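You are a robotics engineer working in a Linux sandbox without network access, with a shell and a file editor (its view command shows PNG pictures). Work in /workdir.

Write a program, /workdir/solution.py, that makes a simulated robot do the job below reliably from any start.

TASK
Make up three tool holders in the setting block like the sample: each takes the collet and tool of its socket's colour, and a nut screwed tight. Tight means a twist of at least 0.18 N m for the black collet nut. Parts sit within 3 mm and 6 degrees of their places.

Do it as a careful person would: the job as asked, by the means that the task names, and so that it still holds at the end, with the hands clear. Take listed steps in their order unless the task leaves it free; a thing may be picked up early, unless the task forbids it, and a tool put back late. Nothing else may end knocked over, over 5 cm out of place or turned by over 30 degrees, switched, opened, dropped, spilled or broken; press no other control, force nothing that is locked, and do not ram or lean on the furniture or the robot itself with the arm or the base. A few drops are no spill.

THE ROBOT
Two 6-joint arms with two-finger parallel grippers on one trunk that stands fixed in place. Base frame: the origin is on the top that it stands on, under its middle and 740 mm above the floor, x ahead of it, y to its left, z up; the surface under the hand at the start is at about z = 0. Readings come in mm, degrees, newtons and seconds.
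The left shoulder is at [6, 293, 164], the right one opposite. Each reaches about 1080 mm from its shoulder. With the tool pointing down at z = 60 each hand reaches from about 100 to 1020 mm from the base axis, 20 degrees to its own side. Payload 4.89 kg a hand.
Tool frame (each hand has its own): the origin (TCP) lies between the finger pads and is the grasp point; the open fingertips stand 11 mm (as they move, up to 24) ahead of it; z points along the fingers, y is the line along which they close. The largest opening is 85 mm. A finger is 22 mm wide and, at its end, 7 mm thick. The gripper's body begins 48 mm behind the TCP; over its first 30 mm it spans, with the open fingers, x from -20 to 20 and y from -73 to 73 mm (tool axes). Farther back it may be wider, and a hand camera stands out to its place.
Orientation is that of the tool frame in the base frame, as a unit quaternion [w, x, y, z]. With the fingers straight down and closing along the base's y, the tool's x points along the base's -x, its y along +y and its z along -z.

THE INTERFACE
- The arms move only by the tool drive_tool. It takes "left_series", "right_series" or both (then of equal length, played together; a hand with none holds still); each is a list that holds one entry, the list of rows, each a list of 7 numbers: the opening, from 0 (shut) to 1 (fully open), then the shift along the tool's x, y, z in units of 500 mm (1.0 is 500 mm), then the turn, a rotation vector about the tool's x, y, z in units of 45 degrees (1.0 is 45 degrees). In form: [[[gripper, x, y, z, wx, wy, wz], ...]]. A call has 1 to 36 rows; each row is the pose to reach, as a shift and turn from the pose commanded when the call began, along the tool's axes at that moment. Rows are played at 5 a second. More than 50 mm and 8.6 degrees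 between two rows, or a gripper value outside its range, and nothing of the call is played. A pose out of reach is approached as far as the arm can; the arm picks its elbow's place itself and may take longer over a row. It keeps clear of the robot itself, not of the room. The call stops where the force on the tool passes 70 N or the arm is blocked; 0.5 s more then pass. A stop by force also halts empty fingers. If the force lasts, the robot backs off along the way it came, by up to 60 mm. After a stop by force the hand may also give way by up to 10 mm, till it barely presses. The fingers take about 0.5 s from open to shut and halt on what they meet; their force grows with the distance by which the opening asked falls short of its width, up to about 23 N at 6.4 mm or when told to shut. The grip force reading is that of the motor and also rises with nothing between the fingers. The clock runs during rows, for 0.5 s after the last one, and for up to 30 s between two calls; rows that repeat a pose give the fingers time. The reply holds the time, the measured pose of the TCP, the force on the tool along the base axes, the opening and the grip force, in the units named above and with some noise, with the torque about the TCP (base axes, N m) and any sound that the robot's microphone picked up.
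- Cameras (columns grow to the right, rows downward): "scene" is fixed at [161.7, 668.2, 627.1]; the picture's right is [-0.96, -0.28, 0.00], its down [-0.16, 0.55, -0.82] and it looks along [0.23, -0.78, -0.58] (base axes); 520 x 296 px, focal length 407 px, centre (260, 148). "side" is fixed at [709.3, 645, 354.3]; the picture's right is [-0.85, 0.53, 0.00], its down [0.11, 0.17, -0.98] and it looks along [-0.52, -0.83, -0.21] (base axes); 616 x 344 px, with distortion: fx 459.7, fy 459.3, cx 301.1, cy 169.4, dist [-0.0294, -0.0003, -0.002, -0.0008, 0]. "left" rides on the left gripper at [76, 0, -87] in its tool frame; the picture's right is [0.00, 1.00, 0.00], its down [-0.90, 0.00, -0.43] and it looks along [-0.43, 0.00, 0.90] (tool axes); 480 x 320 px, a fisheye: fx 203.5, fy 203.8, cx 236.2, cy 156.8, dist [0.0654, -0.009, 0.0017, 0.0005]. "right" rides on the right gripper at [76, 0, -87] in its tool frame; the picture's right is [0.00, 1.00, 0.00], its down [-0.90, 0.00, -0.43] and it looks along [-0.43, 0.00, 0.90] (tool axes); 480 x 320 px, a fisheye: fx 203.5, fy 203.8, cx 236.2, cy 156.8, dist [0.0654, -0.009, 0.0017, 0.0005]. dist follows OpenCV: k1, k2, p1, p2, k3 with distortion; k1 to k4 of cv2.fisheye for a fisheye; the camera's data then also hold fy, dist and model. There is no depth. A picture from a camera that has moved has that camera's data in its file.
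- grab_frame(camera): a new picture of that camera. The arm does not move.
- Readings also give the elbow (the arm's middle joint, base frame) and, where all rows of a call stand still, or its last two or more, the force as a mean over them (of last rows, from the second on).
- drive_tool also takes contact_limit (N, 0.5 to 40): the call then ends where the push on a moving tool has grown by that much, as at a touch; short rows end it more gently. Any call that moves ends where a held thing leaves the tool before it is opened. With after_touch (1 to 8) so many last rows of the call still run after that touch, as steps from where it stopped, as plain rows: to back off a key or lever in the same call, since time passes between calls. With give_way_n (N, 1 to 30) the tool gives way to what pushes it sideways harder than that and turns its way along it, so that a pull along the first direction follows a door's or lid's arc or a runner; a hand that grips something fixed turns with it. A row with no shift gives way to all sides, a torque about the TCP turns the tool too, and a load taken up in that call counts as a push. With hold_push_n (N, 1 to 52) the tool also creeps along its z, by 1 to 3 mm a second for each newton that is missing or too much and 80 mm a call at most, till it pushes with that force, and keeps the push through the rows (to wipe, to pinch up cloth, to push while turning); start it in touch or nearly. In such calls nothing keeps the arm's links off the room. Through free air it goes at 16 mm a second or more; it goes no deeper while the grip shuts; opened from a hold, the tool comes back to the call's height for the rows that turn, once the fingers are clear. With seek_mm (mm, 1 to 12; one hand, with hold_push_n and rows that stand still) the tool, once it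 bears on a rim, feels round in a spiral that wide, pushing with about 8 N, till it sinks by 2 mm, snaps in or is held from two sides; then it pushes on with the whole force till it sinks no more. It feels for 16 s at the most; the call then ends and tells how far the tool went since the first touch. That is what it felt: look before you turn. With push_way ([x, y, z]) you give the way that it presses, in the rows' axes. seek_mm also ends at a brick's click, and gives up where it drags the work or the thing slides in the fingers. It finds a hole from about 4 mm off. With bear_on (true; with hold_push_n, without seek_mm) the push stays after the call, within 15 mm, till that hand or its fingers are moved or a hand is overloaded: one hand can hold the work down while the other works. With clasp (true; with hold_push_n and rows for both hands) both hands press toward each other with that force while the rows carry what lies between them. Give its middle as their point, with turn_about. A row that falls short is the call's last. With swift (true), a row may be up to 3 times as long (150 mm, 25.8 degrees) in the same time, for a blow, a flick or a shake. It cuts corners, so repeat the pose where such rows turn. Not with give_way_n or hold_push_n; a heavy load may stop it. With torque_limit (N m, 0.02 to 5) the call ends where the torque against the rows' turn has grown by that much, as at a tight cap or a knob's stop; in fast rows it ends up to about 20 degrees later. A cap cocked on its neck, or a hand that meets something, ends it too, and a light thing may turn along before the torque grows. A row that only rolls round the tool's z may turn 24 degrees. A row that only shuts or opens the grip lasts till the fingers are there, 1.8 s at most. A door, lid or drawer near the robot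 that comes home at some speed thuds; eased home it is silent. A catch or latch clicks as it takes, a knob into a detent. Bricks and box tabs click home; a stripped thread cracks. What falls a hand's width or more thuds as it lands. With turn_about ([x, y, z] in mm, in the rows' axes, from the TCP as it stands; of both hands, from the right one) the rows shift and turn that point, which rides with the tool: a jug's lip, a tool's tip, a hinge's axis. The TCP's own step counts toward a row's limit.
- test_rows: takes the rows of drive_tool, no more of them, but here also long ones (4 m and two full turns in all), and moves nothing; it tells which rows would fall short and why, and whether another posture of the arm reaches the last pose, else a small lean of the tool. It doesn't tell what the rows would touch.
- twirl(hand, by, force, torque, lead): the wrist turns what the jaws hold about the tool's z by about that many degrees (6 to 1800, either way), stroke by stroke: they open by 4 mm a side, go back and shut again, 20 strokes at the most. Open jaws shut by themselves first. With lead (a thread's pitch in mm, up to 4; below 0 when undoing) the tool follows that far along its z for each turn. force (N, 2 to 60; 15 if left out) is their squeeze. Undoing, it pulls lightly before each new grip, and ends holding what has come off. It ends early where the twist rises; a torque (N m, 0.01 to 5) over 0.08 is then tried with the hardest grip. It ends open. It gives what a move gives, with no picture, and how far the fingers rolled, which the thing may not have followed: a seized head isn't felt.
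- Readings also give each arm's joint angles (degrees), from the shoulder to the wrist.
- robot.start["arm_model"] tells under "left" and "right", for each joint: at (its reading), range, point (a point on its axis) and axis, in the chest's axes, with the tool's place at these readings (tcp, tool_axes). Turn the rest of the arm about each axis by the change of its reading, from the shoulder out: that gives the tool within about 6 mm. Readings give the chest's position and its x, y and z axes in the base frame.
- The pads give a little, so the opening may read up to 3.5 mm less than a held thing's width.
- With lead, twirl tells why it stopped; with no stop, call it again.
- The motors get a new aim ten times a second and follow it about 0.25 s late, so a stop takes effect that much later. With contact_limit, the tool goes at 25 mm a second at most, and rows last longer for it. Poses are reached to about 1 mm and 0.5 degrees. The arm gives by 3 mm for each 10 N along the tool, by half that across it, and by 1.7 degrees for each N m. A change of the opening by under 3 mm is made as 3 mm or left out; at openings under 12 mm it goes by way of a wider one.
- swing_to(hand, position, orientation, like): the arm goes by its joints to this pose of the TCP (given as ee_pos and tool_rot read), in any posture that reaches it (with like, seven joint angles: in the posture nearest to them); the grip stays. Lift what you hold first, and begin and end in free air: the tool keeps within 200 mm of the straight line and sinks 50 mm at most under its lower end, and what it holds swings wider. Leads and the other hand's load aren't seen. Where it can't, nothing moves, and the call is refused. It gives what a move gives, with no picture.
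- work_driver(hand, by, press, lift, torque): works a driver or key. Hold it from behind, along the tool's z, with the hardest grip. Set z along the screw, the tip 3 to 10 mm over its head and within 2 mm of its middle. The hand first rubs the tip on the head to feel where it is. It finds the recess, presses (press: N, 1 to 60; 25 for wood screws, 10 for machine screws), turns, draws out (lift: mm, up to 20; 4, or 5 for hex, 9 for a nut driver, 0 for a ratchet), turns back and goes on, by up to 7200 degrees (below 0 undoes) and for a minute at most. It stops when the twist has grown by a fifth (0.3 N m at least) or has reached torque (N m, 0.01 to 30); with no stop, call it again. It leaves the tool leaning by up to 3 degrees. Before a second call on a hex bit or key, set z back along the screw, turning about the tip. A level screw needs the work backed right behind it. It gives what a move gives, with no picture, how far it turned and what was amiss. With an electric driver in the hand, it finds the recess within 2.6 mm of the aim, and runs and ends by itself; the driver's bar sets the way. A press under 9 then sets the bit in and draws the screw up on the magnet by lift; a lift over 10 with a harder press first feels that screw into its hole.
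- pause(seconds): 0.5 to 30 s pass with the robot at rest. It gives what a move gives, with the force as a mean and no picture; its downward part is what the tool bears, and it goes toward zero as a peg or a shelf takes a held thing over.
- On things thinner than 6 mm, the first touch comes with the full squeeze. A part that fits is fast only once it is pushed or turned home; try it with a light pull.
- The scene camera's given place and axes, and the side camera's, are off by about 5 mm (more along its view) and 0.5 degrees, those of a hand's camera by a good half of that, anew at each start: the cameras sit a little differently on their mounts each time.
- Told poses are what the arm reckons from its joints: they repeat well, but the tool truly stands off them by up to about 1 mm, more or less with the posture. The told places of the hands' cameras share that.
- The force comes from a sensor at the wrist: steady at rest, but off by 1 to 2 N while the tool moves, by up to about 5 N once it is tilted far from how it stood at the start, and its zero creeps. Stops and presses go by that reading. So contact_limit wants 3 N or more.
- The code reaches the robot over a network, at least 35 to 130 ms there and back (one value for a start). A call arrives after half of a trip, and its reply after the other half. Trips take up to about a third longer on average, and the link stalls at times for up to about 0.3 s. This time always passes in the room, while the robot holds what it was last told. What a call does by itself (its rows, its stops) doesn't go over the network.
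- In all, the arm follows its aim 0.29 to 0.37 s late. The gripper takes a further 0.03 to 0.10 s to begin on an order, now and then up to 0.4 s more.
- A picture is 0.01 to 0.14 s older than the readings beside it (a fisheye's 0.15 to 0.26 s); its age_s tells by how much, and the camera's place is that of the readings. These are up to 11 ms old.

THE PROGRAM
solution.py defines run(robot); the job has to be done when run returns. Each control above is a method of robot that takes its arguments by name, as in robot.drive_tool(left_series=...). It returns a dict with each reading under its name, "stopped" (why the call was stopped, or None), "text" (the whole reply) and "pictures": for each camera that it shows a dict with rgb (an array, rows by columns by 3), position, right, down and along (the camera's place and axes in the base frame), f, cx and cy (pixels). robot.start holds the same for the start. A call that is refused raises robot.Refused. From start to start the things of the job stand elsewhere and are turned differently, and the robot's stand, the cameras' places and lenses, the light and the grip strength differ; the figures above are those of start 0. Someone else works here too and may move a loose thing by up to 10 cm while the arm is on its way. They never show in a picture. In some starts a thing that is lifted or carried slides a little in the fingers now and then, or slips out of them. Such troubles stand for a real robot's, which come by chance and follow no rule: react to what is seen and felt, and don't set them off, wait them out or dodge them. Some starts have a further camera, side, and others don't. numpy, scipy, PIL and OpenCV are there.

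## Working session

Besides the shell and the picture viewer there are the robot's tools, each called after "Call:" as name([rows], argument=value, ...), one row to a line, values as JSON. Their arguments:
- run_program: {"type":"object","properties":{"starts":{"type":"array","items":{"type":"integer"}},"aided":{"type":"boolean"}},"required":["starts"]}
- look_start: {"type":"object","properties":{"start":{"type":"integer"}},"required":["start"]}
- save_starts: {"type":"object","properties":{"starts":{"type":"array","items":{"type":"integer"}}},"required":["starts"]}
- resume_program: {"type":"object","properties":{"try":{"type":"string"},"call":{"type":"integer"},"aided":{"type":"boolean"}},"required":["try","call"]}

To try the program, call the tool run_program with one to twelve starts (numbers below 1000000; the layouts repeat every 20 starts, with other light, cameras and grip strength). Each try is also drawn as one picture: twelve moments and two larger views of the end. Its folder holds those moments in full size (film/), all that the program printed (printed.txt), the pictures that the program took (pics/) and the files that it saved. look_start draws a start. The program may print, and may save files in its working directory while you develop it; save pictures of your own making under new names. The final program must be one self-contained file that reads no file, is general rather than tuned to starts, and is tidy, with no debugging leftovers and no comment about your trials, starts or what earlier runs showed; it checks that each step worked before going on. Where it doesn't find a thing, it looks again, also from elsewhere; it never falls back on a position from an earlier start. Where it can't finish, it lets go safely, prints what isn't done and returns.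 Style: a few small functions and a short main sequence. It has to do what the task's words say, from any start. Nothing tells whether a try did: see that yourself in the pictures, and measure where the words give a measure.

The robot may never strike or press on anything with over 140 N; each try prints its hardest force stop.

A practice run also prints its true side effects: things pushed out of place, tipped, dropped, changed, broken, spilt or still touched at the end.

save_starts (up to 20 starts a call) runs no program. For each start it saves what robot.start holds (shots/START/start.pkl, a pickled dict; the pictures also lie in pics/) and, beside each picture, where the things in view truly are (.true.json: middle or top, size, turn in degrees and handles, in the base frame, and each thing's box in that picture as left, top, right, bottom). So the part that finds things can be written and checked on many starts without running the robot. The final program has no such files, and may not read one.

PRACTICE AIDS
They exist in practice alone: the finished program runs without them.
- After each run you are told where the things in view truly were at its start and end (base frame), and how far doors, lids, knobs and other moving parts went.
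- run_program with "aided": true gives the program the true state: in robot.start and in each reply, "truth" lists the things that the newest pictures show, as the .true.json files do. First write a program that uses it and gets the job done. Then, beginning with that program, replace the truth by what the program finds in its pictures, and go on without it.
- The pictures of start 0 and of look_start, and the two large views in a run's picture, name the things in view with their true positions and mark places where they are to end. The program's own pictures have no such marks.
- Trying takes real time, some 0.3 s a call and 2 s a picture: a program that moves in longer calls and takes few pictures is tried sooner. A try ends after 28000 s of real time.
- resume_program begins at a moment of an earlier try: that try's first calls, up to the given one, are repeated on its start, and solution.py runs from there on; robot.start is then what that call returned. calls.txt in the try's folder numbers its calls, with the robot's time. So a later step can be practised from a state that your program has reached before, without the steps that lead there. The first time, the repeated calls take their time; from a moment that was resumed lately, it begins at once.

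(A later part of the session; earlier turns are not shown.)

```bash
cd /workdir; cat src/e_job.py src/z_dev.py; cat res.py show.py sub.py
```

```text
# ---------------------------------------------------------------- looking

SURVEY = [(400, -100, 320, 0, 0), (500, -400, 320, 0, 0), (340, -400, 300, 0, 20), (230, -200, 300, 30, 20),
          (230, 160, 320, 0, 0), (480, 190, 300, 0, 0)]
WIDER_SURVEY = [(300, -560, 260, -30, 15), (620, -480, 260, 0, 0), (640, -150, 260, 0, 0), (600, 150, 260, 20, 0),
                (420, 380, 260, 40, 0), (220, 330, 260, 40, 20), (200, 40, 260, 30, 30), (260, -220, 240, 60, 30)]
CAMERA = np.array([76.0, 0, -87])


class Eye:
    """The camera on the right hand."""

    def __init__(self, arm, room):
        self.arm, self.room, self.mount = arm, room, np.zeros(6)

    def look(self):
        arm = self.arm
        arm.rest()
        links = np.vstack([*arm_balls('right', arm.pose)[:2], self.room.body]) + [0, 0, 0, 12]
        hand = placed(hand_balls(arm.read('grip_width')), arm.pose)
        hand[hand[:, 3] > 10, 3] += 5
        return View(arm.robot.grab_frame(camera='right')['pictures']['right'], np.vstack([hand, links]), self.mount)

    def look_from(self, places):
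        """A view from each place that the hand can get to; a place is a list of poses to choose from."""
        self.arm.opening = 85
        return [self.look() for poses in places if any(travel(self.arm, self.room, np.array(pose, float)) for pose in poses)]

    def survey(self, poses):
        return self.look_from([pose] for pose in poses)

    def look_round(self, point, distance):
        """Slanting views of the point from three sides."""
        def poses(yaw):
            for swerve, farther in itertools.product((0, -30, 30), (0, 60)):
                axes = frame([0, 0, 0, yaw + swerve, 0])[1]
                pose = np.r_[point - axes @ (CAMERA + (distance + farther) * np.array([-0.47, 0, 0.88])), yaw + swerve, 0]
                if self.room.clearance(pose, hand_balls(85)) > 12:
                    yield pose

        outward = heading(point - SHOULDERS['right']) - 20
        return self.look_from(poses(outward + side) for side in (110, 0, -110))


def find_fixtures(eye, room):
    """Finds the bench, the block and what else stands about, and the camera's mount; gives the views taken."""
    views = []
    for poses in (SURVEY, WIDER_SURVEY):
        views += eye.survey(poses)
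        room.bench = bench_bounds(views)
        discover(views, room, FIXTURES)
        if len(room.all('socket')) == 3:
            break
    else:
        raise Trouble('the setting block is not to be seen')
    for kind, distance in (('stand', 220), ('socket', 260)):
        if room.all(kind):
            views += eye.look_round(np.mean([thing.foot for thing in room.all(kind)], axis=0) + 45 * UP, distance)
    eye.mount, room.things = calibrate(views, room.all('socket'))
    discover(views, room, FIXTURES)
    return views


def find_parts(eye, room, views):
    """Takes stock from the views, and looks farther for as long as parts are missing."""
    take_stock(views, room)
    for poses in (SURVEY, WIDER_SURVEY):
        if room.missing(PARTS):
            views = views + eye.survey(poses)
            take_stock(views, room)


# ---------------------------------------------------------------- picking up

HOVER, NEAR, LIFT = 115, 55, 60


def turn_cost(arm, pose):
    return abs(wrapped(pose[3] - wrist_polar('right', pose)[2]) - wrapped(arm.pose[3] - wrist_polar('right', arm.pose)[2])) / 200


def clear_grasps(arm, room, part, variety):
    """The best clear grasps, each as a function that gives its pose for the part, and an opening."""
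    def pose_for(index, shift, part):
        return grasp_pose(part, *grasp_turns(part)[index][:2], shift)

    def clearance(option):
        pose, hand = option[0](part), hand_balls(option[1])
        spare = room.clearance(pose, hand, [part])
        later = [(backed(pose, HOVER), hand), (pose, shut), (raised(pose, LIFT), shut)] * int(spare > 0)
        return min([spare] + [room.clearance(*state, [part]) for state in later])

    options, chance, shut = [], np.random.default_rng(variety), hand_balls(GRASPS[part.kind].width)
    for index, (yaw, tilt, cost) in enumerate(grasp_turns(part)):
        cost += turn_cost(arm, grasp_pose(part, yaw, tilt)) + variety * chance.random()
        options += [(cost + 0.4 * abs(shift) + 0.2 * (18 - play), (partial(pose_for, index, shift), GRASPS[part.kind].width + play))
                    for shift in (0, -5, 5) for play in (18, 8)]
    return list(itertools.islice(best_first(options, clearance), 40))


def can_deliver(arm, room, part, pose, target):
    held, others = part.seen_from(*frame(pose)), replace(room, things=[thing for thing in room.things if thing is not part])
    return any(next(others.ways(raised(pose, LIFT), above, hand_with(GRASPS[part.kind].width, held)), None)
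               for above, _ in itertools.islice(put_options(arm, others, held, target), 3))


def hover_over(arm, room, part, target, variety):
    """Takes the open hand over the part for the best grasp, if possible one that also suits the target."""
    grasps = clear_grasps(arm, room, part, variety)
    suitable = (option for option in grasps if target and can_deliver(arm, room, part, option[0](part), target))
    for grasp, arm.opening in itertools.chain(suitable, grasps):
        pose = grasp(part)
        if travel(arm, room, backed(pose, HOVER), pose, raised(pose, LIFT)):
            return grasp
    raise Trouble(f'there is no clear grasp of the {part.kind}')


def approach(eye, part, target, variety):
    """Brings the hand close to the part, looking at it on the way; gives the pose of the grasp."""
    arm, room = eye.arm, eye.room
    sides = eye.look_round(part.middle, 190) if part.lying or part.bottom > 6 else []
    if sides:
        refit(sides, room, part)
    for _ in range(4):
        grasp = hover_over(arm, room, part, target, variety)
        views = sides + [eye.look()]
        if refit(views, room, part) < 4:
            arm.move(backed(grasp(part), NEAR))
            if refit(views + [eye.look()], room, part) < 4:
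                return grasp(part)
    raise Trouble(f'the {part.kind} does not keep still')


def pick(eye, part, target, variety):
    arm = eye.arm
    pose = approach(eye, part, target, variety)
    eye.room.things.remove(part)
    if not arm.touch(pose, step=5) and np.linalg.norm(arm.pose[:3] - pose[:3]) > 3:
        raise Trouble(f'the fingers met something on the way to the {part.kind}')
    if abs(arm.grip(0) - GRASPS[part.kind].width) > 3:
        raise Trouble(f'the fingers missed the {part.kind}')
    arm.held = part.seen_from(*arm.measured())
    arm.held.foot[1] = 0
    arm.move(raised(arm.pose, LIFT), step=20)


# ---------------------------------------------------------------- putting down

# The height of a fitted part's foot; above that: where it is let go of, has surely entered its hole, and is carried in.
Seat = namedtuple('Seat', 'height release entered approach')
SEATS = {'holder': Seat(8, 1, 25, 64), 'collet': Seat(60, 6, 16, 44), 'nut': Seat(78, 0, 11, 86),
         'tap': Seat(60, 1, 27, 66), 'reamer': Seat(60, 1, 27, 66), 'drill': Seat(60, 1, 27, 66)}


def put_options(arm, room, held, target):
    """Yields the clear ways to put the held part in its place, each as the poses of approach and release."""
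    seat, hand, options = SEATS[held.kind], hand_balls(GRASPS[held.kind].width + 12), []
    for yaw, cost in put_yaws(held, target):
        pose = put_pose(held, target, yaw)
        if abs(pose[4]) < MOST_TILT:
            options.append((cost + turn_cost(arm, pose), (raised(pose, seat.approach), raised(pose, seat.release))))
    return best_first(options, lambda poses: min(room.clearance(pose, hand) for pose in poses))


def insert(arm, pose):
    """Lowers the held part to the pose, feeling for the hole if it catches; says whether it went all the way."""
    seat = SEATS[arm.held.kind]
    arm.settle(raised(pose, arm.pose[2] - pose[2]))
    for _ in range(2):
        if not arm.touch(raised(arm.pose, pose[2] - arm.pose[2])) and arm.pose[2] > pose[2] + 1.5:
            arm.check_hold()
            arm.seek()
        arm.check_hold()
        if arm.pose[2] - pose[2] + seat.release < seat.entered:
            return arm.pose[2] < pose[2] + 1.5
    raise Trouble(f'the {arm.held.kind} does not go in')


def let_go(arm, rise):
    arm.held = None
    arm.grip(min(85, arm.read('grip_width') + 12))
    arm.move(raised(arm.pose, rise))


def inspect(views, room, target):
    """Enters what stands in the target's place: as fitted if it is down in its seat, else as a loose part."""
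    scorer = Scorer([view for view in views if view.shows(target.mark)], room, target)
    found = scorer.fit(best_spin(scorer, target), freedoms(target, 0, 6))
    spin = wrapped(heading(found.thing.axes[:, 0]) - heading(target.axes[:, 0]), 180)
    if found.match > LEAST_MATCH:
        seated = found.thing.foot[2] - target.foot[2] < (3 if target.kind == 'holder' else 7) and abs(spin) < 20
        room.things.append(target if seated else found.thing)
        room.fitted += [target] * bool(seated)


def put(eye, target):
    arm, room = eye.arm, eye.room
    _, pose = travel_to_any(arm, room, put_options(arm, room, arm.held, target))
    all_the_way = insert(arm, pose)
    let_go(arm, 70)
    if all_the_way and Scorer([eye.look()], room, target).rate(target).match > LEAST_MATCH:
        room.things.append(target)
        room.fitted.append(target)
    else:
        inspect(eye.look_round(target.mark, 200), room, target)


def set_down(arm, room):
    """Puts the held part on a free spot of the bench: upright if the hand can turn so far and it can stand, else on its side."""
    tilt = upright_tilt(arm.held)
    if abs(tilt) > MOST_TILT or arm.held.kind in TOOLS.values():
        tilt = np.clip(tilt - np.copysign(LYING[arm.held.kind][0], tilt), -45, 45)
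    height = -arm.held.carried(*frame([0, 0, 0, 0, tilt])).bottom
    poses = [np.array([x, y, height, yaw, tilt]) for x in range(200, 600, 50) for y in range(-500, 250, 50) for yaw in range(0, 360, 60)]
    options = [(np.linalg.norm(pose[:2] - arm.pose[:2]) / 20 + turn_cost(arm, pose), (raised(pose, LIFT), pose)) for pose in poses]
    hand = hand_with(85, arm.held)

    def clearance(poses):
        part = arm.held.carried(*frame(poses[1]))
        regrasp = grasp_pose(part, *grasp_turns(part)[0][:2]) if part.lying else poses[1]
        if min(room.clearance(pose, hand) for pose in (poses[0], backed(regrasp, 70), backed(regrasp, HOVER))) < 10:
            return 0
        return min(thing.gap(placed(hand, poses[1])) for thing in room.things)

    _, pose = travel_to_any(arm, room, best_first(options, clearance, 40))
    arm.touch(raised(pose, -4), step=4)
    let_go(arm, LIFT)


def free_hand(arm, room):
    if arm.held and arm.read('grip_width') > 3:
        arm.follow([raised(arm.pose, LIFT)])
        set_down(arm, room)
    else:
        let_go(arm, LIFT * (arm.pose[2] < 150))


def recover(eye, target):
    """Frees the hand, then finds the parts anew."""
    arm, room = eye.arm, eye.room
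    free_hand(arm, room)
    if room.missing(PARTS):
        place = np.r_[arm.pose[:2], 20]
        views = eye.look_round(place, 260)
        if np.linalg.norm(place - target.foot) < 130 and target.name in room.missing(PARTS):
            inspect(views, room, target)
        find_parts(eye, room, views)


def fetch(eye, target, variety):
    """Brings the best placed part to the target; if a loose neighbour hems it in, moves that aside instead."""
    arm, room = eye.arm, eye.room
    parts = [part for part in room.loose() if part.name == target.name]
    if not parts:
        raise Trouble(f'no {target.kind} is to be seen')
    part = min(parts, key=lambda part: np.linalg.norm(part.foot - target.foot) + 300 * part.lying)
    if not clear_grasps(arm, room, part, variety):
        for other in sorted(room.loose(), key=lambda other: other.gap(part.balls())):
            if other is not part and other.gap(part.balls()) < 40 and clear_grasps(arm, room, other, variety):
                pick(eye, other, None, variety)
                return set_down(arm, room)
    pick(eye, part, target, variety)
    put(eye, target)


def fit_part(eye, target):
    """Seats a part of the target's kind and colour; after a mishap it looks round and tries again."""
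    for attempt in range(10):
        try:
            if attempt:
                recover(eye, target)
            if target not in eye.room.fitted:
                fetch(eye, target, attempt)
        except Trouble as trouble:
            print(f'Trying again: {trouble}')
        if target in eye.room.fitted:
            return
    raise Trouble(f'the {target.kind} could not be fitted')


# ---------------------------------------------------------------- tightening

TWIST, PITCH, THREAD_TURNS = 0.32, 1.5, 3


def tighten(arm, room, nut):
    """Screws the nut down until the wrist feels the twist; if that comes too early, backs it off and starts again."""
    arm.opening, turned = 52, 0
    above = np.r_[nut.at(0, 0, 120), 0, 0]
    travel_to_any(arm, room, [(above, raised(above, -90))])
    for _ in range(6):
        grip = np.r_[nut.at(0, 0, 31 - PITCH * np.clip(turned / 360, 0, THREAD_TURNS)), arm.pose[3], 0]
        arm.move(grip, step=5, contact_limit=8)
        arm.settle(grip)
        turned += arm.twirl(600, lead=PITCH, torque=TWIST)
        felt = arm.reply['stopped'] or ''
        if 'torque' in felt or 'too hard' in felt:
            if turned > 180 * THREAD_TURNS:
                return arm.move(raised(arm.pose, 30), *sweep('right', raised(arm.pose, 30), above))
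            turned += arm.twirl(-turned - 90, lead=-PITCH)
            arm.grip(52)
    raise Trouble('the nut does not get tight')


# ---------------------------------------------------------------- the job

PARKED = np.array([-105.0, 870, 350, 110, 0])


def park_left_arm(robot):
    arm = Arm(robot, 'left')
    arm.move(*sweep('left', arm.pose, PARKED))
    return np.vstack(arm_balls('left', PARKED)[:2])


def plan(sockets):
    """The places to fill, in order; holders and collets go in first, while no tool stands in the hand's way."""
    def place(kind, socket):
        return Thing(kind, socket.at(0, 0, SEATS[kind].height), socket.axes, None if kind in ('holder', 'nut') else socket.colour)

    sockets = sorted(sockets, key=lambda socket: COLOURS.index(socket.colour))
    return ([place(kind, socket) for kind in ('holder', 'collet') for socket in sockets]
            + [place(kind, socket) for socket in sockets for kind in (TOOLS[socket.colour], 'nut')])


def give_up(arm, room, reason, left):
    print(f'Not done, as {reason}. Still to fit or tighten:', ', '.join(' '.join(filter(None, name[::-1])) for name in left))
    try:
        free_hand(arm, room)
    except Trouble as trouble:
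        print(f'The hand could not be freed: {trouble}')


def run(robot):
    arm, room, left = Arm(robot, 'right'), Room(), list(PARTS)
    eye = Eye(arm, room)
    try:
        room.body = np.vstack([MAST, park_left_arm(robot)])
        find_parts(eye, room, find_fixtures(eye, room))
        for target in plan(room.all('socket')):
            fit_part(eye, target)
            if target.kind == 'nut':
                tighten(arm, room, target)
            left.remove(target.name)
        print('All three tool holders are made up and tight.')
    except (Trouble, robot.Refused) as trouble:
        give_up(arm, room, trouble, left)


# ================================================================ development only
import pickle, sys, time, traceback
np.set_printoptions(suppress=True, linewidth=200, formatter={'float_kind': lambda x: '%.1f' % x})
SHOTS, OPT = [], dict(twirl=True, kinds=None, drop=0, drop_kinds=None, tilt=(0, 40))
#OPT
def log(*a): print(*[round(float(x), 2) if isinstance(x, (float, np.floating)) else x for x in a])
def truth_of(t):
    key = {'holder': 'tool holder', 'collet': '%s collet' % t.colour, 'nut': 'nut'}.get(t.kind, t.kind)
    c = [x for x in LAST.get('truth') or [] if key in x['name']]
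    if not c: return ''
    x = min(c, key=lambda x: np.linalg.norm(x['centre'] - t.middle))
    return ' [err %s true tilt %s yaw %s]' % (t.middle - x['centre'], x['tilt'], x['yaw'])
def desc(t): return '%s%s %s lean %.0f hd %.0f' % (t.kind, '/' + t.colour if t.colour else '', t.foot, t.lean, heading(t.axes[:, 2 if t.lying else 0]))
def hook(owner, name):
    def deco(f):
        old = getattr(owner, name) if owner else globals()[name]
        new = lambda *a, **k: f(old, *a, **k)
        setattr(owner, name, new) if owner else globals().__setitem__(name, new)
    return deco
@hook(Eye, 'look')
def _(old, self):
    aim = self.arm.aim[0]; v = old(self); LAST['drift'] = max(LAST.get('drift', 0), np.linalg.norm(aim - self.arm.aim[0])); fr = sys._getframe(2)
    SHOTS.append(dict(v.picture, tag=fr.f_code.co_name, truth=LAST.get('truth'), pose=self.arm.measured(), width=self.arm.read('grip_width'), clock=self.arm.reply['clock'], mount=self.mount,
                      room=[(t.kind, t.foot.copy(), t.axes.copy(), t.colour) for t in self.room.things], bench=self.room.bench, fitted=len(self.room.fitted), call=LAST['calls'],
                      held=self.arm.held and (self.arm.held.kind, self.arm.held.foot.copy(), self.arm.held.axes.copy(), self.arm.held.colour)))
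    return v
@hook(None, 'refit')
def _(old, views, room, part):
    t = time.time(); r = old(views, room, part)
    log('   refit #%d' % (len(SHOTS) - 1), desc(part), 'm', Scorer(views[-1:], room, part).rate(part).match, 'shift', r, truth_of(part), 'real %.0f' % (time.time() - t)); return r
@hook(None, 'hover_over')
def _(old, arm, room, part, *a):
    t = time.time(); g = old(arm, room, part, *a); log('PICK', desc(part), g(part), 'open', arm.opening, 't', arm.reply['clock'], 'real %.0f' % (time.time() - t)); return g
@hook(None, 'take_stock')
def _(old, views, room):
    before = list(room.things); t = time.time(); old(views, room)
    log('STOCK #%d' % (len(SHOTS) - 1), len(views), 'views, real %.0f' % (time.time() - t), 'gone', [desc(t) for t in before if t not in room.things], 'missing', room.missing(PARTS))
    for t in room.things:
        if t not in before: log('     new', desc(t), Scorer(nearest_views(views, t.mark), room, t).rate(t).match)
@hook(None, 'find_fixtures')
def _(old, eye, room):
    v = old(eye, room); log('FIX', len(v), eye.mount, room.bench.ravel(), [desc(t) for t in room.things]); return v
@hook(None, 'insert')
def _(old, arm, pose):
    log('   insert', arm.held.kind, pose, 'call', LAST['calls']); r = old(arm, pose); log('      in', r, arm.pose - pose); return r
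@hook(None, 'set_down')
def _(old, arm, room):
    old(arm, room); log('   SET DOWN at', arm.pose)
@hook(None, 'inspect')
def _(old, views, room, target):
    sc = Scorer([view for view in views if view.shows(target.mark)], room, target); f = sc.fit(best_spin(sc, target), freedoms(target, 0, 6)); old(views, room, target)
    log('   inspect #%d' % (len(SHOTS) - 1), target in room.fitted, desc(f.thing), 'm', f.match, truth_of(f.thing))
@hook(Arm, 'drive')
def _(old, self, poses, **k):
    ok = old(self, poses, **k)
    if not ok: log('   STOP', (self.reply['stopped'] or 'short').split('): ')[-1][:40], 'at', self.pose, 'aim', poses[-1], 'F', np.array(self.read('wrist_force')), 'w', self.read('grip_width'), 't', self.reply['clock'], 'call', LAST['calls'])
    return ok
@hook(None, 'tighten')
def _(old, *a):
    if OPT['twirl']: old(*a)
@hook(None, 'plan')
def _(old, sockets):
    return [t for t in old(sockets) if not OPT['kinds'] or t.kind in OPT['kinds']]
DROPPED = []
@hook(None, 'put')
def _(old, eye, target):
    arm, rng = eye.arm, LAST['rng']
    if target not in DROPPED and (not OPT['drop_kinds'] or target.kind in OPT['drop_kinds']):
        DROPPED.append(target)
        if rng.random() < OPT['drop']:
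            if rng.random() < 0.4:
                above, _ = next(put_options(arm, eye.room, arm.held, target)); legs = next(eye.room.ways(arm.pose, above, hand_with(0, arm.held)), [])
                way = spaced([arm.pose, *itertools.chain(*legs)], 20); arm.move(*way[:rng.integers(1, len(way) + 1)])
            p = arm.pose + [0, 0, 0, 0, rng.uniform(*OPT['tilt']) * rng.choice([-1, 1])]
            if eye.room.clearance(p, hand_with(0, arm.held)) > 3 and arm.reaches([p]): arm.move(p)
            arm.grip(arm.read('grip_width') + 8); arm.held = None; log('DROP', target.kind, arm.pose); arm.follow([raised(arm.pose, 30)]); arm.opening = 0
            raise Trouble('dropped on purpose')
    return old(eye, target)
LAST = {'calls': 0}
class Spy:
    def __init__(self, robot): self.robot = robot
    def __getattr__(self, name):
        if name in ('drive_tool', 'pause', 'test_rows'): LAST['calls'] += 1
        return getattr(self.robot, name)
    def grab_frame(self, **k):
        LAST['calls'] += 1; r = self.robot.grab_frame(**k); LAST['truth'] = r.get('truth'); return r
    def twirl(self, **k):
        LAST['calls'] += 1; r = self.robot.twirl(**k); log('   TWIRL', r['stopped'], r['fingers rolled'], r['strokes'], r['right_ee_pos']); return r
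@hook(None, 'run')
def _(old, robot):
    t = time.time(); LAST['rng'] = np.random.default_rng(int(robot.start['pictures']['scene']['rgb'].sum()))
    out, sys.stdout = sys.stdout, open('log.txt', 'w', buffering=1)
    try: old(Spy(robot))
    except Exception: print('CRASH', traceback.format_exc())
    finally:
        pickle.dump(SHOTS, open('shots.pkl', 'wb'))
        sys.stdout = out
        L = list(open('log.txt'))
        print(sum(l.startswith('Trying') for l in L), 'retries', ''.join(l[:110].rstrip() + ' ' for l in L if l.startswith(('Not', 'All', 'CRASH'))), 'drift %.1f' % LAST.get('drift', 0), 'real %.0f' % (time.time() - t))
import sys,glob,re
for d in sorted(glob.glob('runs/%s_*'%sys.argv[1])):
    try: L=open(d+'/log.txt').read().split('\n')
    except Exception: print(d,'no log'); continue
    print('==',d[5:],sum('TWIRL' in l and 'torque' in l for l in L),'tight',sum('STOP it sank' in l for l in L),'seeks')
    for l in L:
        if l.startswith(('Trying','Not','CRASH','The hand','DROP')) or 'Error' in l or (l.startswith('STOCK') and 'missing []' not in l): print('   ',l[:150])
exec(open('dev.py').read())
def show(items,scale=1.2,cols=3,half=None,out='v/a.png',kinds=None,mask=True,at=None,ahead=0):
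    ims=[]
    for run,idx in items:
      S=load(run)
      for i in idx:
        p=S[i]; v=view(p,p['mount']); T=[Thing(*t) for t in S[min(i+ahead,len(S)-1)]['room'] if t[0] in (kinds or GRASPS)]
        T=[t for t in T if (t.middle-v.position)@v.axes[:,2]>0.3*np.linalg.norm(t.middle-v.position)]
        if p['held']: T.append(Thing(*p['held']).carried(*p['pose']))
        print(run,i,p['tag'],pose5(p).round(1).tolist(),'w',p['width'],[(t['name'][-6:],t['centre'],t['yaw'],t['tilt']) for t in p['truth'] or [] if np.linalg.norm(t['centre']-p['pose'][0])<160 and t['tilt']])
        im=overlay(v,T,scale,(np.array(at,float) if at else p['pose'][0]+p['pose'][1][:,2]*80) if half else None,mask,half); cv2.putText(im,run[-3:]+'#'+str(i),(5,20),0,.6,(0,255,255),2); ims.append(im)
    sheet(ims,out,cols,1)
if __name__=='__main__': eval('show(%s)'%sys.argv[1])
def sub(f, a, b, n=1):
    f={'A':'src/a_shapes.py','B':'src/b_arm.py','C':'src/c_sight.py','D':'src/d_find.py','E':'src/e_job.py','Z':'src/z_dev.py'}.get(f,f)
    s=open(f).read(); assert s.count(a)>=1, (f,a); open(f,'w').write(s.replace(a,b) if n==0 else s.replace(a,b,n))
def between(f, a, b, new):
    f={'A':'src/a_shapes.py','B':'src/b_arm.py','C':'src/c_sight.py','D':'src/d_find.py','E':'src/e_job.py','Z':'src/z_dev.py'}.get(f,f)
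    s=open(f).read(); i=s.index(a); j=s.index(b,i) if b else len(s); open(f,'w').write(s[:i]+new+s[j:])
```

Call:
run_program(starts=[240,256,253,249,242,246,247,251,252,255,258,259], aided=true)

```text
start 240: the program ran to its end; ended at 378 s after 362 calls; force stops 0; side effects: none; picture: runs/020_start240/film.png
truly, at the start (base frame, mm): tool holder middle [158.0, -120.0, 37.0], turned -144.0 degrees; red collet middle [199.0, -239.0, 17.0], turned -118.0 degrees; red-banded drill middle [254.0, -472.0, 48.0], turned -107.0 degrees; tool holder middle [212.0, 118.0, 37.0], turned 57.0 degrees; blue collet middle [408.0, -137.0, 17.0], turned 36.0 degrees; blue-banded reamer middle [240.0, -520.0, 45.0], turned -107.0 degrees; tool holder middle [424.0, 32.0, 21.0], turned 42.0 degrees; yellow collet middle [257.0, -336.0, 17.0], turned 100.0 degrees; yellow-banded tap middle [269.0, -424.0, 42.0], turned -107.0 degrees; black collet nut middle [412.0, -465.0, 12.0], turned -139.0 degrees; black collet nut middle [473.0, -315.0, 12.0], turned 98.0 degrees; black collet nut middle [429.0, -8.0, 12.0], turned -95.0 degrees; finished sample chuck middle [570.0, -180.0, 82.0], turned -90.0 degrees; tool stand middle [230.0, -464.0, 11.0], turned -107.0 degrees; holder rack middle [372.0, 133.0, 20.0], turned -106.0 degrees; lid middle [660.0, 320.0, 153.0], turned -90.0 degrees
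truly, at the end (base frame, mm): tool holder middle [77.0, -101.0, 18.0], turned 30.0 degrees; red collet middle [199.0, -239.0, 17.0], turned -118.0 degrees; red-banded drill middle [254.0, -472.0, 48.0], turned -107.0 degrees; tool holder middle [300.0, -252.0, 45.0], turned 92.0 degrees; blue collet middle [408.0, -137.0, 17.0], turned 36.0 degrees; blue-banded reamer middle [240.0, -520.0, 45.0], turned -107.0 degrees; tool holder middle [424.0, 32.0, 21.0], turned 42.0 degrees; yellow collet middle [257.0, -336.0, 17.0], turned 100.0 degrees; yellow-banded tap middle [269.0, -424.0, 42.0], turned -107.0 degrees; black collet nut middle [412.0, -465.0, 12.0], turned -139.0 degrees; black collet nut middle [473.0, -315.0, 12.0], turned 98.0 degrees; black collet nut middle [429.0, -8.0, 12.0], turned -95.0 degrees; holder rack middle [372.0, 133.0, 20.0], turned -106.0 degrees
12 retries Not done, as the holder could not be fitted. Still to fit or tighten: yellow collet, yellow tap, nut, holder,  drift 2.6 real 843

start 256: the program ran to its end; ended at 690 s after 614 calls; force stops 0; side effects: none; picture: runs/020_start256/film.png
truly, at the start (base frame, mm): tool holder middle [345.0, 226.0, 37.0], turned -89.0 degrees; red collet middle [241.0, -434.0, 17.0], turned -174.0 degrees; red-banded drill middle [268.0, -305.0, 48.0], turned -57.0 degrees; tool holder middle [149.0, -22.0, 37.0], turned -88.0 degrees; blue collet middle [21.0, -313.0, 17.0], turned -65.0 degrees; blue-banded reamer middle [295.0, -347.0, 45.0], turned -57.0 degrees; tool holder middle [396.0, 71.0, 37.0], turned -170.0 degrees; yellow collet middle [407.0, -76.0, 10.0], turned -130.0 degrees; yellow-banded tap middle [241.0, -263.0, 42.0], turned -57.0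 degrees; black collet nut middle [48.0, 279.0, 12.0], turned 148.0 degrees; black collet nut middle [297.0, -162.0, 12.0], turned 87.0 degrees; black collet nut middle [289.0, -52.0, 12.0], turned -97.0 degrees; lid middle [560.0, 420.0, 153.0], turned -90.0 degrees; penetrating oil can middle [560.0, 420.0, 81.0], turned -90.0 degrees; finished sample chuck middle [470.0, -80.0, 82.0], turned -90.0 degrees
truly, at the end (base frame, mm): tool holder middle [200.0, -80.0, 45.0], turned -92.0 degrees; red collet middle [241.0, -434.0, 17.0], turned -174.0 degrees; red-banded drill middle [393.0, -309.0, 6.0], turned -28.0 degrees; tool holder middle [200.0, -152.0, 45.0], turned -88.0 degrees; blue collet middle [21.0, -313.0, 17.0], turned -65.0 degrees; blue-banded reamer middle [356.0, -439.0, 5.0], turned -29.0 degrees; tool holder middle [200.0, -8.0, 45.0], turned -89.0 degrees; yellow collet middle [200.0, -152.0, 77.0], turned 32.0 degrees; yellow-banded tap middle [241.0, -263.0, 42.0], turned -57.0 degrees; black collet nut middle [48.0, 279.0, 12.0], turned 148.0 degrees; black collet nut middle [297.0, -162.0, 12.0], turned 87.0 degrees; black collet nut middle [289.0, -52.0, 12.0], turned -97.0 degrees; tool stand middle [247.0, -318.0, 11.0], turned -57.0 degrees; finished sample chuck middle [470.0, -80.0, 82.0], turned -90.0 degrees
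12 retries Not done, as the collet could not be fitted. Still to fit or tighten: yellow tap, nut, blue collet, blue reame  drift 3.1 real 1247

start 253: the program ran to its end; ended at 871 s after 854 calls; force stops 0; side effects: none; picture: runs/020_start253/film.png
truly, at the start (base frame, mm): tool holder middle [240.0, 62.0, 37.0], turned 115.0 degrees; red collet middle [443.0, -351.0, 17.0], turned 169.0 degrees; red-banded drill middle [313.0, -435.0, 48.0], turned -105.0 degrees; tool holder middle [452.0, 0.0, 37.0], turned 119.0 degrees; blue collet middle [319.0, -11.0, 25.0], turned -173.0 degrees; blue-banded reamer middle [300.0, -483.0, 45.0], turned -105.0 degrees; tool holder middle [188.0, -130.0, 37.0], turned 8.0 degrees; yellow collet middle [432.0, -124.0, 17.0], turned 27.0 degrees; yellow-banded tap middle [326.0, -386.0, 42.0], turned -105.0 degrees; black collet nut middle [162.0, 120.0, 12.0], turned -147.0 degrees; black collet nut middle [355.0, -287.0, 12.0], turned 34.0 degrees; black collet nut middle [223.0, -40.0, 12.0], turned -30.0 degrees; lid middle [660.0, 370.0, 153.0], turned -90.0 degrees; finished sample chuck middle [570.0, -130.0, 82.0], turned -90.0 degrees; penetrating oil can middle [660.0, 370.0, 81.0], turned -90.0 degrees; holder rack middle [330.0, 140.0, 20.0], turned -90.0 degrees
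truly, at the end (base frame, mm): tool holder middle [300.0, -58.0, 45.0], turned 89.0 degrees; red collet middle [300.0, -59.0, 77.0], turned -148.0 degrees; red-banded drill middle [300.0, -59.0, 104.0], turned -30.0 degrees; tool holder middle [300.0, -130.0, 45.0], turned 90.0 degrees; blue collet middle [299.0, -131.0, 77.0], turned -118.0 degrees; blue-banded reamer middle [300.0, -131.0, 101.0], turned -30.0 degrees; tool holder middle [300.0, -202.0, 45.0], turned 90.0 degrees; yellow collet middle [300.0, -203.0, 77.0], turned 31.0 degrees; yellow-banded tap middle [300.0, -203.0, 98.0], turned -60.0 degrees; black collet nut middle [300.0, -130.0, 90.0], turned -177.0 degrees; black collet nut middle [300.0, -202.0, 90.0], turned 48.0 degrees; black collet nut middle [207.0, 40.0, 18.0], turned -149.0 degrees; holder rack middle [330.0, 140.0, 20.0], turned -90.0 degrees; finished sample chuck middle [570.0, -130.0, 82.0], turned -90.0 degrees
13 retries Not done, as the nut could not be fitted. Still to fit or tighten: nut  drift 2.7 real 1526

start 249: the program ran to its end; ended at 787 s after 628 calls; force stops 0; side effects: ts reamer is still touched; picture: runs/020_start249/film.png
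truly, at the start (base frame, mm): tool holder middle [448.0, -23.0, 37.0], turned -50.0 degrees; red collet middle [440.0, -139.0, 17.0], turned 87.0 degrees; red-banded drill middle [377.0, -288.0, 48.0], turned -99.0 degrees; tool holder middle [376.0, 48.0, 37.0], turned 122.0 degrees; blue collet middle [446.0, -92.0, 17.0], turned 81.0 degrees; blue-banded reamer middle [369.0, -337.0, 45.0], turned -99.0 degrees; tool holder middle [202.0, 6.0, 37.0], turned -51.0 degrees; yellow collet middle [107.0, -290.0, 17.0], turned -141.0 degrees; yellow-banded tap middle [385.0, -239.0, 42.0], turned -99.0 degrees; black collet nut middle [558.0, 106.0, 12.0], turned -131.0 degrees; black collet nut middle [156.0, 84.0, 12.0], turned -24.0 degrees; black collet nut middle [374.0, -132.0, 12.0], turned 137.0 degrees; finished sample chuck middle [570.0, -30.0, 82.0], turned -90.0 degrees; lid middle [660.0, 470.0, 153.0], turned -90.0 degrees; holder rack middle [330.0, 240.0, 20.0], turned -90.0 degrees; tool stand middle [352.0, -284.0, 11.0], turned -99.0 degrees
truly, at the end (base frame, mm): tool holder middle [300.0, 41.0, 45.0], turned -90.0 degrees; red collet middle [300.0, 42.0, 77.0], turned 97.0 degrees; red-banded drill middle [377.0, -287.0, 48.0], turned -99.0 degrees; tool holder middle [300.0, -30.0, 45.0], turned -89.0 degrees; blue collet middle [300.0, -30.0, 77.0], turned 30.0 degrees; blue-banded reamer middle [464.0, -77.0, 605.0], turned 81.0 degrees; tool holder middle [300.0, -102.0, 45.0], turned -88.0 degrees; yellow collet middle [300.0, -101.0, 77.0], turned 16.0 degrees; yellow-banded tap middle [301.0, -102.0, 98.0], turned -66.0 degrees; black collet nut middle [558.0, 106.0, 12.0], turned -131.0 degrees; black collet nut middle [156.0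, 84.0, 12.0], turned -24.0 degrees; black collet nut middle [300.0, -102.0, 90.0], turned 161.0 degrees
18 retries Not done, as the reamer could not be fitted. Still to fit or tighten: blue reamer, nut, red drill, nut  drift 2.0 real 1402

start 242: the program ran to its end; ended at 764 s after 742 calls; force stops 0; side effects: none; picture: runs/020_start242/film.png
truly, at the start (base frame, mm): tool holder middle [154.0, 144.0, 37.0], turned 75.0 degrees; red collet middle [524.0, -354.0, 17.0], turned 36.0 degrees; red-banded drill middle [371.0, -412.0, 48.0], turned -93.0 degrees; tool holder middle [320.0, 9.0, 37.0], turned 58.0 degrees; blue collet middle [458.0, -76.0, 17.0], turned 136.0 degrees; blue-banded reamer middle [368.0, -462.0, 45.0], turned -93.0 degrees; tool holder middle [244.0, -50.0, 37.0], turned -46.0 degrees; yellow collet middle [368.0, -256.0, 17.0], turned -159.0 degrees; yellow-banded tap middle [374.0, -362.0, 42.0], turned -93.0 degrees; black collet nut middle [437.0, -226.0, 12.0], turned -162.0 degrees; black collet nut middle [408.0, 142.0, 12.0], turned -163.0 degrees; black collet nut middle [131.0, -306.0, 12.0], turned 94.0 degrees; finished sample chuck middle [570.0, -130.0, 82.0], turned -90.0 degrees; lid middle [660.0, 370.0, 153.0], turned -90.0 degrees; tool stand middle [346.0, -410.0, 11.0], turned -93.0 degrees; holder rack middle [330.0, 140.0, 20.0], turned -90.0 degrees
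truly, at the end (base frame, mm): tool holder middle [300.0, -58.0, 45.0], turned -91.0 degrees; red collet middle [524.0, -354.0, 17.0], turned 36.0 degrees; red-banded drill middle [371.0, -412.0, 48.0], turned -93.0 degrees; tool holder middle [300.0, -202.0, 45.0], turned 90.0 degrees; blue collet middle [354.0, -212.0, 10.0], turned 11.0 degrees; blue-banded reamer middle [368.0, -462.0, 45.0], turned -93.0 degrees; tool holder middle [300.0, -130.0, 45.0], turned -90.0 degrees; yellow collet middle [300.0, -202.0, 77.0], turned -150.0 degrees; yellow-banded tap middle [374.0, -362.0, 42.0], turned -93.0 degrees; black collet nut middle [437.0, -226.0, 12.0], turned -163.0 degrees; black collet nut middle [408.0, 142.0, 12.0], turned -163.0 degrees; black collet nut middle [131.0, -306.0, 12.0], turned 94.0 degrees; finished sample chuck middle [570.0, -130.0, 82.0], turned -90.0 degrees; tool stand middle [346.0, -410.0, 11.0], turned -93.0 degrees; holder rack middle [330.0, 140.0, 20.0], turned -90.0 degrees
19 retries Not done, as the collet could not be fitted. Still to fit or tighten: yellow tap, nut, blue collet, blue reame  drift 1.8 real 1425

start 246: the program ran to its end; ended at 1219 s after 1004 calls; force stops 0; side effects: none; picture: runs/020_start246/film.png
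truly, at the start (base frame, mm): tool holder middle [378.0, 74.0, 37.0], turned 26.0 degrees; red collet middle [170.0, -299.0, 17.0], turned 68.0 degrees; red-banded drill middle [365.0, -280.0, 48.0], turned -90.0 degrees; tool holder middle [229.0, 276.0, 37.0], turned 128.0 degrees; blue collet middle [436.0, -70.0, 17.0], turned 104.0 degrees; blue-banded reamer middle [365.0, -330.0, 45.0], turned -90.0 degrees; tool holder middle [497.0, 77.0, 37.0], turned 59.0 degrees; yellow collet middle [232.0, -254.0, 17.0], turned 123.0 degrees; yellow-banded tap middle [365.0, -230.0, 42.0], turned -90.0 degrees; black collet nut middle [165.0, -96.0, 12.0], turned -33.0 degrees; black collet nut middle [436.0, -297.0, 12.0], turned -89.0 degrees; black collet nut middle [461.0, -191.0, 12.0], turned -92.0 degrees; finished sample chuck middle [570.0, -30.0, 82.0], turned -90.0 degrees; lid middle [660.0, 470.0, 153.0], turned -90.0 degrees; tool stand middle [340.0, -280.0, 11.0], turned -90.0 degrees; holder rack middle [330.0, 240.0, 20.0], turned -90.0 degrees
truly, at the end (base frame, mm): tool holder middle [300.0, -30.0, 45.0], turned 91.0 degrees; red collet middle [300.0, 43.0, 77.0], turned 102.0 degrees; red-banded drill middle [300.0, 43.0, 104.0], turned -39.0 degrees; tool holder middle [300.0, 42.0, 45.0], turned -89.0 degrees; blue collet middle [300.0, -30.0, 77.0], turned 120.0 degrees; blue-banded reamer middle [300.0, -30.0, 101.0], turned -45.0 degrees; tool holder middle [300.0, -102.0, 45.0], turned 91.0 degrees; yellow collet middle [300.0, -102.0, 77.0], turned 143.0 degrees; yellow-banded tap middle [300.0, -102.0, 98.0], turned -72.0 degrees; black collet nut middle [300.0, -102.0, 90.0], turned -50.0 degrees; black collet nut middle [300.0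, 42.0, 90.0], turned -45.0 degrees; black collet nut middle [300.0, -30.0, 90.0], turned -45.0 degrees; holder rack middle [330.0, 240.0, 20.0], turned -90.0 degrees; finished sample chuck middle [570.0, -30.0, 82.0], turned -90.0 degrees; tool stand middle [340.0, -280.0, 11.0], turned -90.0 degrees
14 retries All three tool holders are made up and tight.  drift 3.7 real 1945

start 247: the program ran to its end; ended at 394 s after 406 calls; force stops 0; side effects: none; picture: runs/020_start247/film.png
truly, at the start (base frame, mm): tool holder middle [414.0, 91.0, 37.0], turned -62.0 degrees; red collet middle [420.0, -211.0, 17.0], turned -49.0 degrees; red-banded drill middle [327.0, -369.0, 48.0], turned -71.0 degrees; tool holder middle [247.0, -24.0, 37.0], turned -74.0 degrees; blue collet middle [411.0, -375.0, 17.0], turned -13.0 degrees; blue-banded reamer middle [343.0, -416.0, 45.0], turned -71.0 degrees; tool holder middle [235.0, 243.0, 37.0], turned -22.0 degrees; yellow collet middle [443.0, -418.0, 17.0], turned -74.0 degrees; yellow-banded tap middle [311.0, -321.0, 42.0], turned -71.0 degrees; black collet nut middle [226.0, -179.0, 12.0], turned 149.0 degrees; black collet nut middle [393.0, -86.0, 12.0], turned 72.0 degrees; black collet nut middle [535.0, -466.0, 12.0], turned -120.0 degrees; lid middle [660.0, 370.0, 153.0], turned -90.0 degrees; penetrating oil can middle [660.0, 370.0, 81.0], turned -90.0 degrees; finished sample chuck middle [570.0, -130.0, 82.0], turned -90.0 degrees; holder rack middle [330.0, 140.0, 20.0], turned -90.0 degrees
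truly, at the end (base frame, mm): tool holder middle [300.0, -130.0, 45.0], turned -90.0 degrees; red collet middle [420.0, -211.0, 17.0], turned -49.0 degrees; red-banded drill middle [327.0, -369.0, 48.0], turned -71.0 degrees; tool holder middle [300.0, -202.0, 45.0], turned -89.0 degrees; blue collet middle [411.0, -375.0, 17.0], turned -13.0 degrees; blue-banded reamer middle [343.0, -416.0, 45.0], turned -71.0 degrees; tool holder middle [295.0, -71.0, 62.0], turned -87.0 degrees; yellow collet middle [443.0, -418.0, 17.0], turned -74.0 degrees; yellow-banded tap middle [311.0, -321.0, 42.0], turned -71.0 degrees; black collet nut middle [226.0, -179.0, 12.0], turned 149.0 degrees; black collet nut middle [393.0, -86.0, 12.0], turned 72.0 degrees; black collet nut middle [535.0, -466.0, 12.0], turned -120.0 degrees; holder rack middle [330.0, 140.0, 20.0], turned -90.0 degrees; finished sample chuck middle [570.0, -130.0, 82.0], turned -90.0 degrees; tool stand middle [303.0, -377.0, 11.0], turned -71.0 degrees
9 retries Not done, as the holder could not be fitted. Still to fit or tighten: yellow collet, yellow tap, nut, blue col  drift 1.6 real 933

start 251: the program ran to its end; ended at 1155 s after 1087 calls; force stops 0; side effects: none; picture: runs/020_start251/film.png
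truly, at the start (base frame, mm): tool holder middle [139.0, 108.0, 37.0], turned 57.0 degrees; red collet middle [210.0, -380.0, 17.0], turned -1.0 degrees; red-banded drill middle [338.0, -468.0, 48.0], turned -78.0 degrees; tool holder middle [238.0, -169.0, 37.0], turned 70.0 degrees; blue collet middle [400.0, -349.0, 17.0], turned 116.0 degrees; blue-banded reamer middle [348.0, -517.0, 45.0], turned -78.0 degrees; tool holder middle [441.0, -9.0, 37.0], turned -153.0 degrees; yellow collet middle [220.0, -109.0, 17.0], turned 39.0 degrees; yellow-banded tap middle [328.0, -419.0, 42.0], turned -78.0 degrees; black collet nut middle [442.0, -91.0, 12.0], turned -70.0 degrees; black collet nut middle [373.0, -169.0, 12.0], turned 105.0 degrees; black collet nut middle [449.0, -160.0, 12.0], turned 171.0 degrees; finished sample chuck middle [570.0, -180.0, 82.0], turned -90.0 degrees; lid middle [660.0, 320.0, 153.0], turned -90.0 degrees; penetrating oil can middle [660.0, 320.0, 81.0], turned -90.0 degrees; holder rack middle [330.0, 90.0, 20.0], turned -90.0 degrees
truly, at the end (base frame, mm): tool holder middle [300.0, -180.0, 45.0], turned 88.0 degrees; red collet middle [300.0, -108.0, 77.0], turned -16.0 degrees; red-banded drill middle [338.0, -468.0, 48.0], turned -79.0 degrees; tool holder middle [300.0, -108.0, 45.0], turned 90.0 degrees; blue collet middle [300.0, -180.0, 77.0], turned -146.0 degrees; blue-banded reamer middle [348.0, -517.0, 45.0], turned -79.0 degrees; tool holder middle [300.0, -252.0, 45.0], turned -90.0 degrees; yellow collet middle [301.0, -251.0, 77.0], turned 62.0 degrees; yellow-banded tap middle [326.0, -310.0, 4.0], turned 104.0 degrees; black collet nut middle [442.0, -91.0, 12.0], turned -70.0 degrees; black collet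 nut middle [373.0, -169.0, 12.0], turned 105.0 degrees; black collet nut middle [449.0, -160.0, 12.0], turned 171.0 degrees; finished sample chuck middle [570.0, -180.0, 82.0], turned -90.0 degrees; tool stand middle [314.0, -473.0, 11.0], turned -78.0 degrees; holder rack middle [330.0, 90.0, 20.0], turned -90.0 degrees
21 retries Not done, as the tap could not be fitted. Still to fit or tighten: yellow tap, nut, blue reamer, nut, red dril  drift 2.9 real 1925

start 252: the program ran to its end; ended at 422 s after 373 calls; force stops 0; side effects: none; picture: runs/020_start252/film.png
truly, at the start (base frame, mm): tool holder middle [460.0, -143.0, 37.0], turned -174.0 degrees; red collet middle [418.0, -468.0, 17.0], turned 116.0 degrees; red-banded drill middle [257.0, -387.0, 48.0], turned -60.0 degrees; tool holder middle [257.0, 69.0, 37.0], turned 74.0 degrees; blue collet middle [413.0, -398.0, 17.0], turned 105.0 degrees; blue-banded reamer middle [282.0, -431.0, 45.0], turned -60.0 degrees; tool holder middle [434.0, 21.0, 37.0], turned -44.0 degrees; yellow collet middle [509.0, -295.0, 17.0], turned 52.0 degrees; yellow-banded tap middle [232.0, -344.0, 42.0], turned -60.0 degrees; black collet nut middle [444.0, 117.0, 12.0], turned -131.0 degrees; black collet nut middle [201.0, -72.0, 12.0], turned -59.0 degrees; black collet nut middle [183.0, -193.0, 12.0], turned 103.0 degrees; finished sample chuck middle [570.0, -130.0, 82.0], turned -90.0 degrees; lid middle [660.0, 370.0, 153.0], turned -90.0 degrees; penetrating oil can middle [660.0, 370.0, 81.0], turned -90.0 degrees; holder rack middle [330.0, 140.0, 20.0], turned -90.0 degrees
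truly, at the end (base frame, mm): tool holder middle [300.0, -202.0, 45.0], turned -90.0 degrees; red collet middle [418.0, -468.0, 17.0], turned 116.0 degrees; red-banded drill middle [257.0, -387.0, 48.0], turned -60.0 degrees; tool holder middle [300.0, -130.0, 45.0], turned 91.0 degrees; blue collet middle [413.0, -398.0, 17.0], turned 105.0 degrees; blue-banded reamer middle [282.0, -431.0, 45.0], turned -60.0 degrees; tool holder middle [384.0, 73.0, 21.0], turned 88.0 degrees; yellow collet middle [509.0, -295.0, 17.0], turned 52.0 degrees; yellow-banded tap middle [232.0, -344.0, 42.0], turned -60.0 degrees; black collet nut middle [451.0, 150.0, 12.0], turned -72.0 degrees; black collet nut middle [201.0, -72.0, 12.0], turned -59.0 degrees; black collet nut middle [183.0, -193.0, 12.0], turned 103.0 degrees; holder rack middle [328.0, 140.0, 20.0], turned -91.0 degrees; finished sample chuck middle [570.0, -130.0, 82.0], turned -90.0 degrees; lid middle [660.0, 370.0, 153.0], turned -90.0 degrees; penetrating oil can middle [660.0, 370.0, 81.0], turned -90.0 degrees
10 retries Not done, as the holder could not be fitted. Still to fit or tighten: yellow collet, yellow tap, nut, blue col  drift 1.8 real 894

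start 255: the program ran to its end; ended at 351 s after 345 calls; force stops 0; side effects: none; picture: runs/020_start255/film.png
truly, at the start (base frame, mm): tool holder middle [398.0, 141.0, 37.0], turned 89.0 degrees; red collet middle [360.0, -121.0, 17.0], turned 144.0 degrees; red-banded drill middle [261.0, -297.0, 48.0], turned -119.0 degrees; tool holder middle [550.0, 128.0, 37.0], turned -141.0 degrees; blue collet middle [349.0, -221.0, 17.0], turned 17.0 degrees; blue-banded reamer middle [237.0, -341.0, 45.0], turned -119.0 degrees; tool holder middle [449.0, -77.0, 37.0], turned -93.0 degrees; yellow collet middle [528.0, -187.0, 17.0], turned -106.0 degrees; yellow-banded tap middle [285.0, -253.0, 42.0], turned -119.0 degrees; black collet nut middle [531.0, 273.0, 12.0], turned 165.0 degrees; black collet nut middle [470.0, -302.0, 12.0], turned 165.0 degrees; black collet nut middle [372.0, -293.0, 12.0], turned 44.0 degrees; lid middle [660.0, 470.0, 153.0], turned -90.0 degrees; penetrating oil can middle [660.0, 470.0, 81.0], turned -90.0 degrees; finished sample chuck middle [570.0, -30.0, 82.0], turned -90.0 degrees
truly, at the end (base frame, mm): tool holder middle [327.0, 107.0, 21.0], turned -5.0 degrees; red collet middle [360.0, -121.0, 17.0], turned 144.0 degrees; red-banded drill middle [261.0, -297.0, 48.0], turned -119.0 degrees; tool holder middle [300.0, -30.0, 45.0], turned -90.0 degrees; blue collet middle [349.0, -221.0, 17.0], turned 17.0 degrees; blue-banded reamer middle [237.0, -341.0, 45.0], turned -119.0 degrees; tool holder middle [300.0, -102.0, 45.0], turned -90.0 degrees; yellow collet middle [528.0, -187.0, 17.0], turned -106.0 degrees; yellow-banded tap middle [285.0, -253.0, 42.0], turned -119.0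 degrees; black collet nut middle [531.0, 273.0, 12.0], turned 165.0 degrees; black collet nut middle [470.0, -302.0, 12.0], turned 165.0 degrees; black collet nut middle [372.0, -293.0, 12.0], turned 44.0 degrees; holder rack middle [329.0, 243.0, 20.0], turned -90.0 degrees; finished sample chuck middle [570.0, -30.0, 82.0], turned -90.0 degrees; tool stand middle [239.0, -285.0, 11.0], turned -119.0 degrees
11 retries Not done, as the holder could not be fitted. Still to fit or tighten: yellow collet, yellow tap, nut, blue col  drift 1.3 real 857

start 258: the program ran to its end; ended at 360 s after 303 calls; force stops 0; side effects: none; picture: runs/020_start258/film.png
truly, at the start (base frame, mm): tool holder middle [448.0, 319.0, 37.0], turned 81.0 degrees; red collet middle [91.0, -266.0, 17.0], turned -5.0 degrees; red-banded drill middle [435.0, -349.0, 48.0], turned -91.0 degrees; tool holder middle [177.0, -54.0, 37.0], turned 58.0 degrees; blue collet middle [434.0, -230.0, 17.0], turned 140.0 degrees; blue-banded reamer middle [434.0, -399.0, 45.0], turned -91.0 degrees; tool holder middle [251.0, 151.0, 37.0], turned 12.0 degrees; yellow collet middle [297.0, -284.0, 17.0], turned -147.0 degrees; yellow-banded tap middle [435.0, -299.0, 42.0], turned -91.0 degrees; black collet nut middle [176.0, 28.0, 12.0], turned -20.0 degrees; black collet nut middle [531.0, 184.0, 12.0], turned -111.0 degrees; black collet nut middle [404.0, -42.0, 12.0], turned 25.0 degrees; finished sample chuck middle [570.0, -80.0, 82.0], turned -90.0 degrees; lid middle [660.0, 420.0, 153.0], turned -90.0 degrees; penetrating oil can middle [660.0, 420.0, 81.0], turned -90.0 degrees; holder rack middle [330.0, 190.0, 20.0], turned -90.0 degrees
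truly, at the end (base frame, mm): tool holder middle [300.0, -81.0, 45.0], turned 91.0 degrees; red collet middle [91.0, -266.0, 17.0], turned -5.0 degrees; red-banded drill middle [435.0, -349.0, 48.0], turned -91.0 degrees; tool holder middle [300.0, -8.0, 45.0], turned 89.0 degrees; blue collet middle [434.0, -230.0, 17.0], turned 140.0 degrees; blue-banded reamer middle [434.0, -399.0, 45.0], turned -91.0 degrees; tool holder middle [300.0, -152.0, 45.0], turned -90.0 degrees; yellow collet middle [205.0, -419.0, 10.0], turned 100.0 degrees; yellow-banded tap middle [435.0, -299.0, 42.0], turned -91.0 degrees; black collet nut middle [176.0, 28.0, 12.0], turned -20.0 degrees; black collet nut middle [531.0, 184.0, 12.0], turned -111.0 degrees; black collet nut middle [404.0, -42.0, 12.0], turned 25.0 degrees; holder rack middle [330.0, 190.0, 20.0], turned -90.0 degrees; finished sample chuck middle [570.0, -80.0, 82.0], turned -90.0 degrees; tool stand middle [410.0, -349.0, 11.0], turned -91.0 degrees
12 retries Not done, as the collet could not be fitted. Still to fit or tighten: yellow collet, yellow tap, nut, blue col  drift 2.9 real 829

start 259: the program ran to its end; ended at 1061 s after 961 calls; force stops 0; side effects: none; picture: runs/020_start259/film.png
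truly, at the start (base frame, mm): tool holder middle [404.0, 190.0, 37.0], turned -96.0 degrees; red collet middle [412.0, -309.0, 17.0], turned 31.0 degrees; red-banded drill middle [264.0, -401.0, 48.0], turned -82.0 degrees; tool holder middle [250.0, 56.0, 37.0], turned 148.0 degrees; blue collet middle [392.0, -465.0, 17.0], turned -140.0 degrees; blue-banded reamer middle [271.0, -451.0, 45.0], turned -82.0 degrees; tool holder middle [222.0, -172.0, 37.0], turned -126.0 degrees; yellow collet middle [416.0, -155.0, 17.0], turned 41.0 degrees; yellow-banded tap middle [257.0, -352.0, 42.0], turned -82.0 degrees; black collet nut middle [422.0, -49.0, 12.0], turned 0.0 degrees; black collet nut middle [500.0, -7.0, 12.0], turned 123.0 degrees; black collet nut middle [556.0, -268.0, 12.0], turned 0.0 degrees; lid middle [660.0, 370.0, 153.0], turned -90.0 degrees; finished sample chuck middle [570.0, -130.0, 82.0], turned -90.0 degrees; penetrating oil can middle [660.0, 370.0, 81.0], turned -90.0 degrees; holder rack middle [330.0, 140.0, 20.0], turned -90.0 degrees
truly, at the end (base frame, mm): tool holder middle [300.0, -130.0, 45.0], turned -92.0 degrees; red collet middle [300.0, -58.0, 77.0], turned 46.0 degrees; red-banded drill middle [300.0, -58.0, 104.0], turned 140.0 degrees; tool holder middle [300.0, -202.0, 45.0], turned 89.0 degrees; blue collet middle [300.0, -130.0, 77.0], turned -62.0 degrees; blue-banded reamer middle [300.0, -129.0, 101.0], turned -4.0 degrees; tool holder middle [300.0, -58.0, 45.0], turned -91.0 degrees; yellow collet middle [300.0, -202.0, 77.0], turned 38.0 degrees; yellow-banded tap middle [301.0, -203.0, 98.0], turned -54.0 degrees; black collet nut middle [300.0, -202.0, 90.0], turned -15.0 degrees; black collet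 nut middle [300.0, -130.0, 90.0], turned 122.0 degrees; black collet nut middle [453.0, -54.0, 18.0], turned -150.0 degrees; finished sample chuck middle [570.0, -130.0, 82.0], turned -90.0 degrees; holder rack middle [330.0, 140.0, 20.0], turned -90.0 degrees; tool stand middle [239.0, -405.0, 11.0], turned -82.0 degrees
16 retries Not done, as the nut could not be fitted. Still to fit or tighten: nut  drift 2.3 real 1732
```

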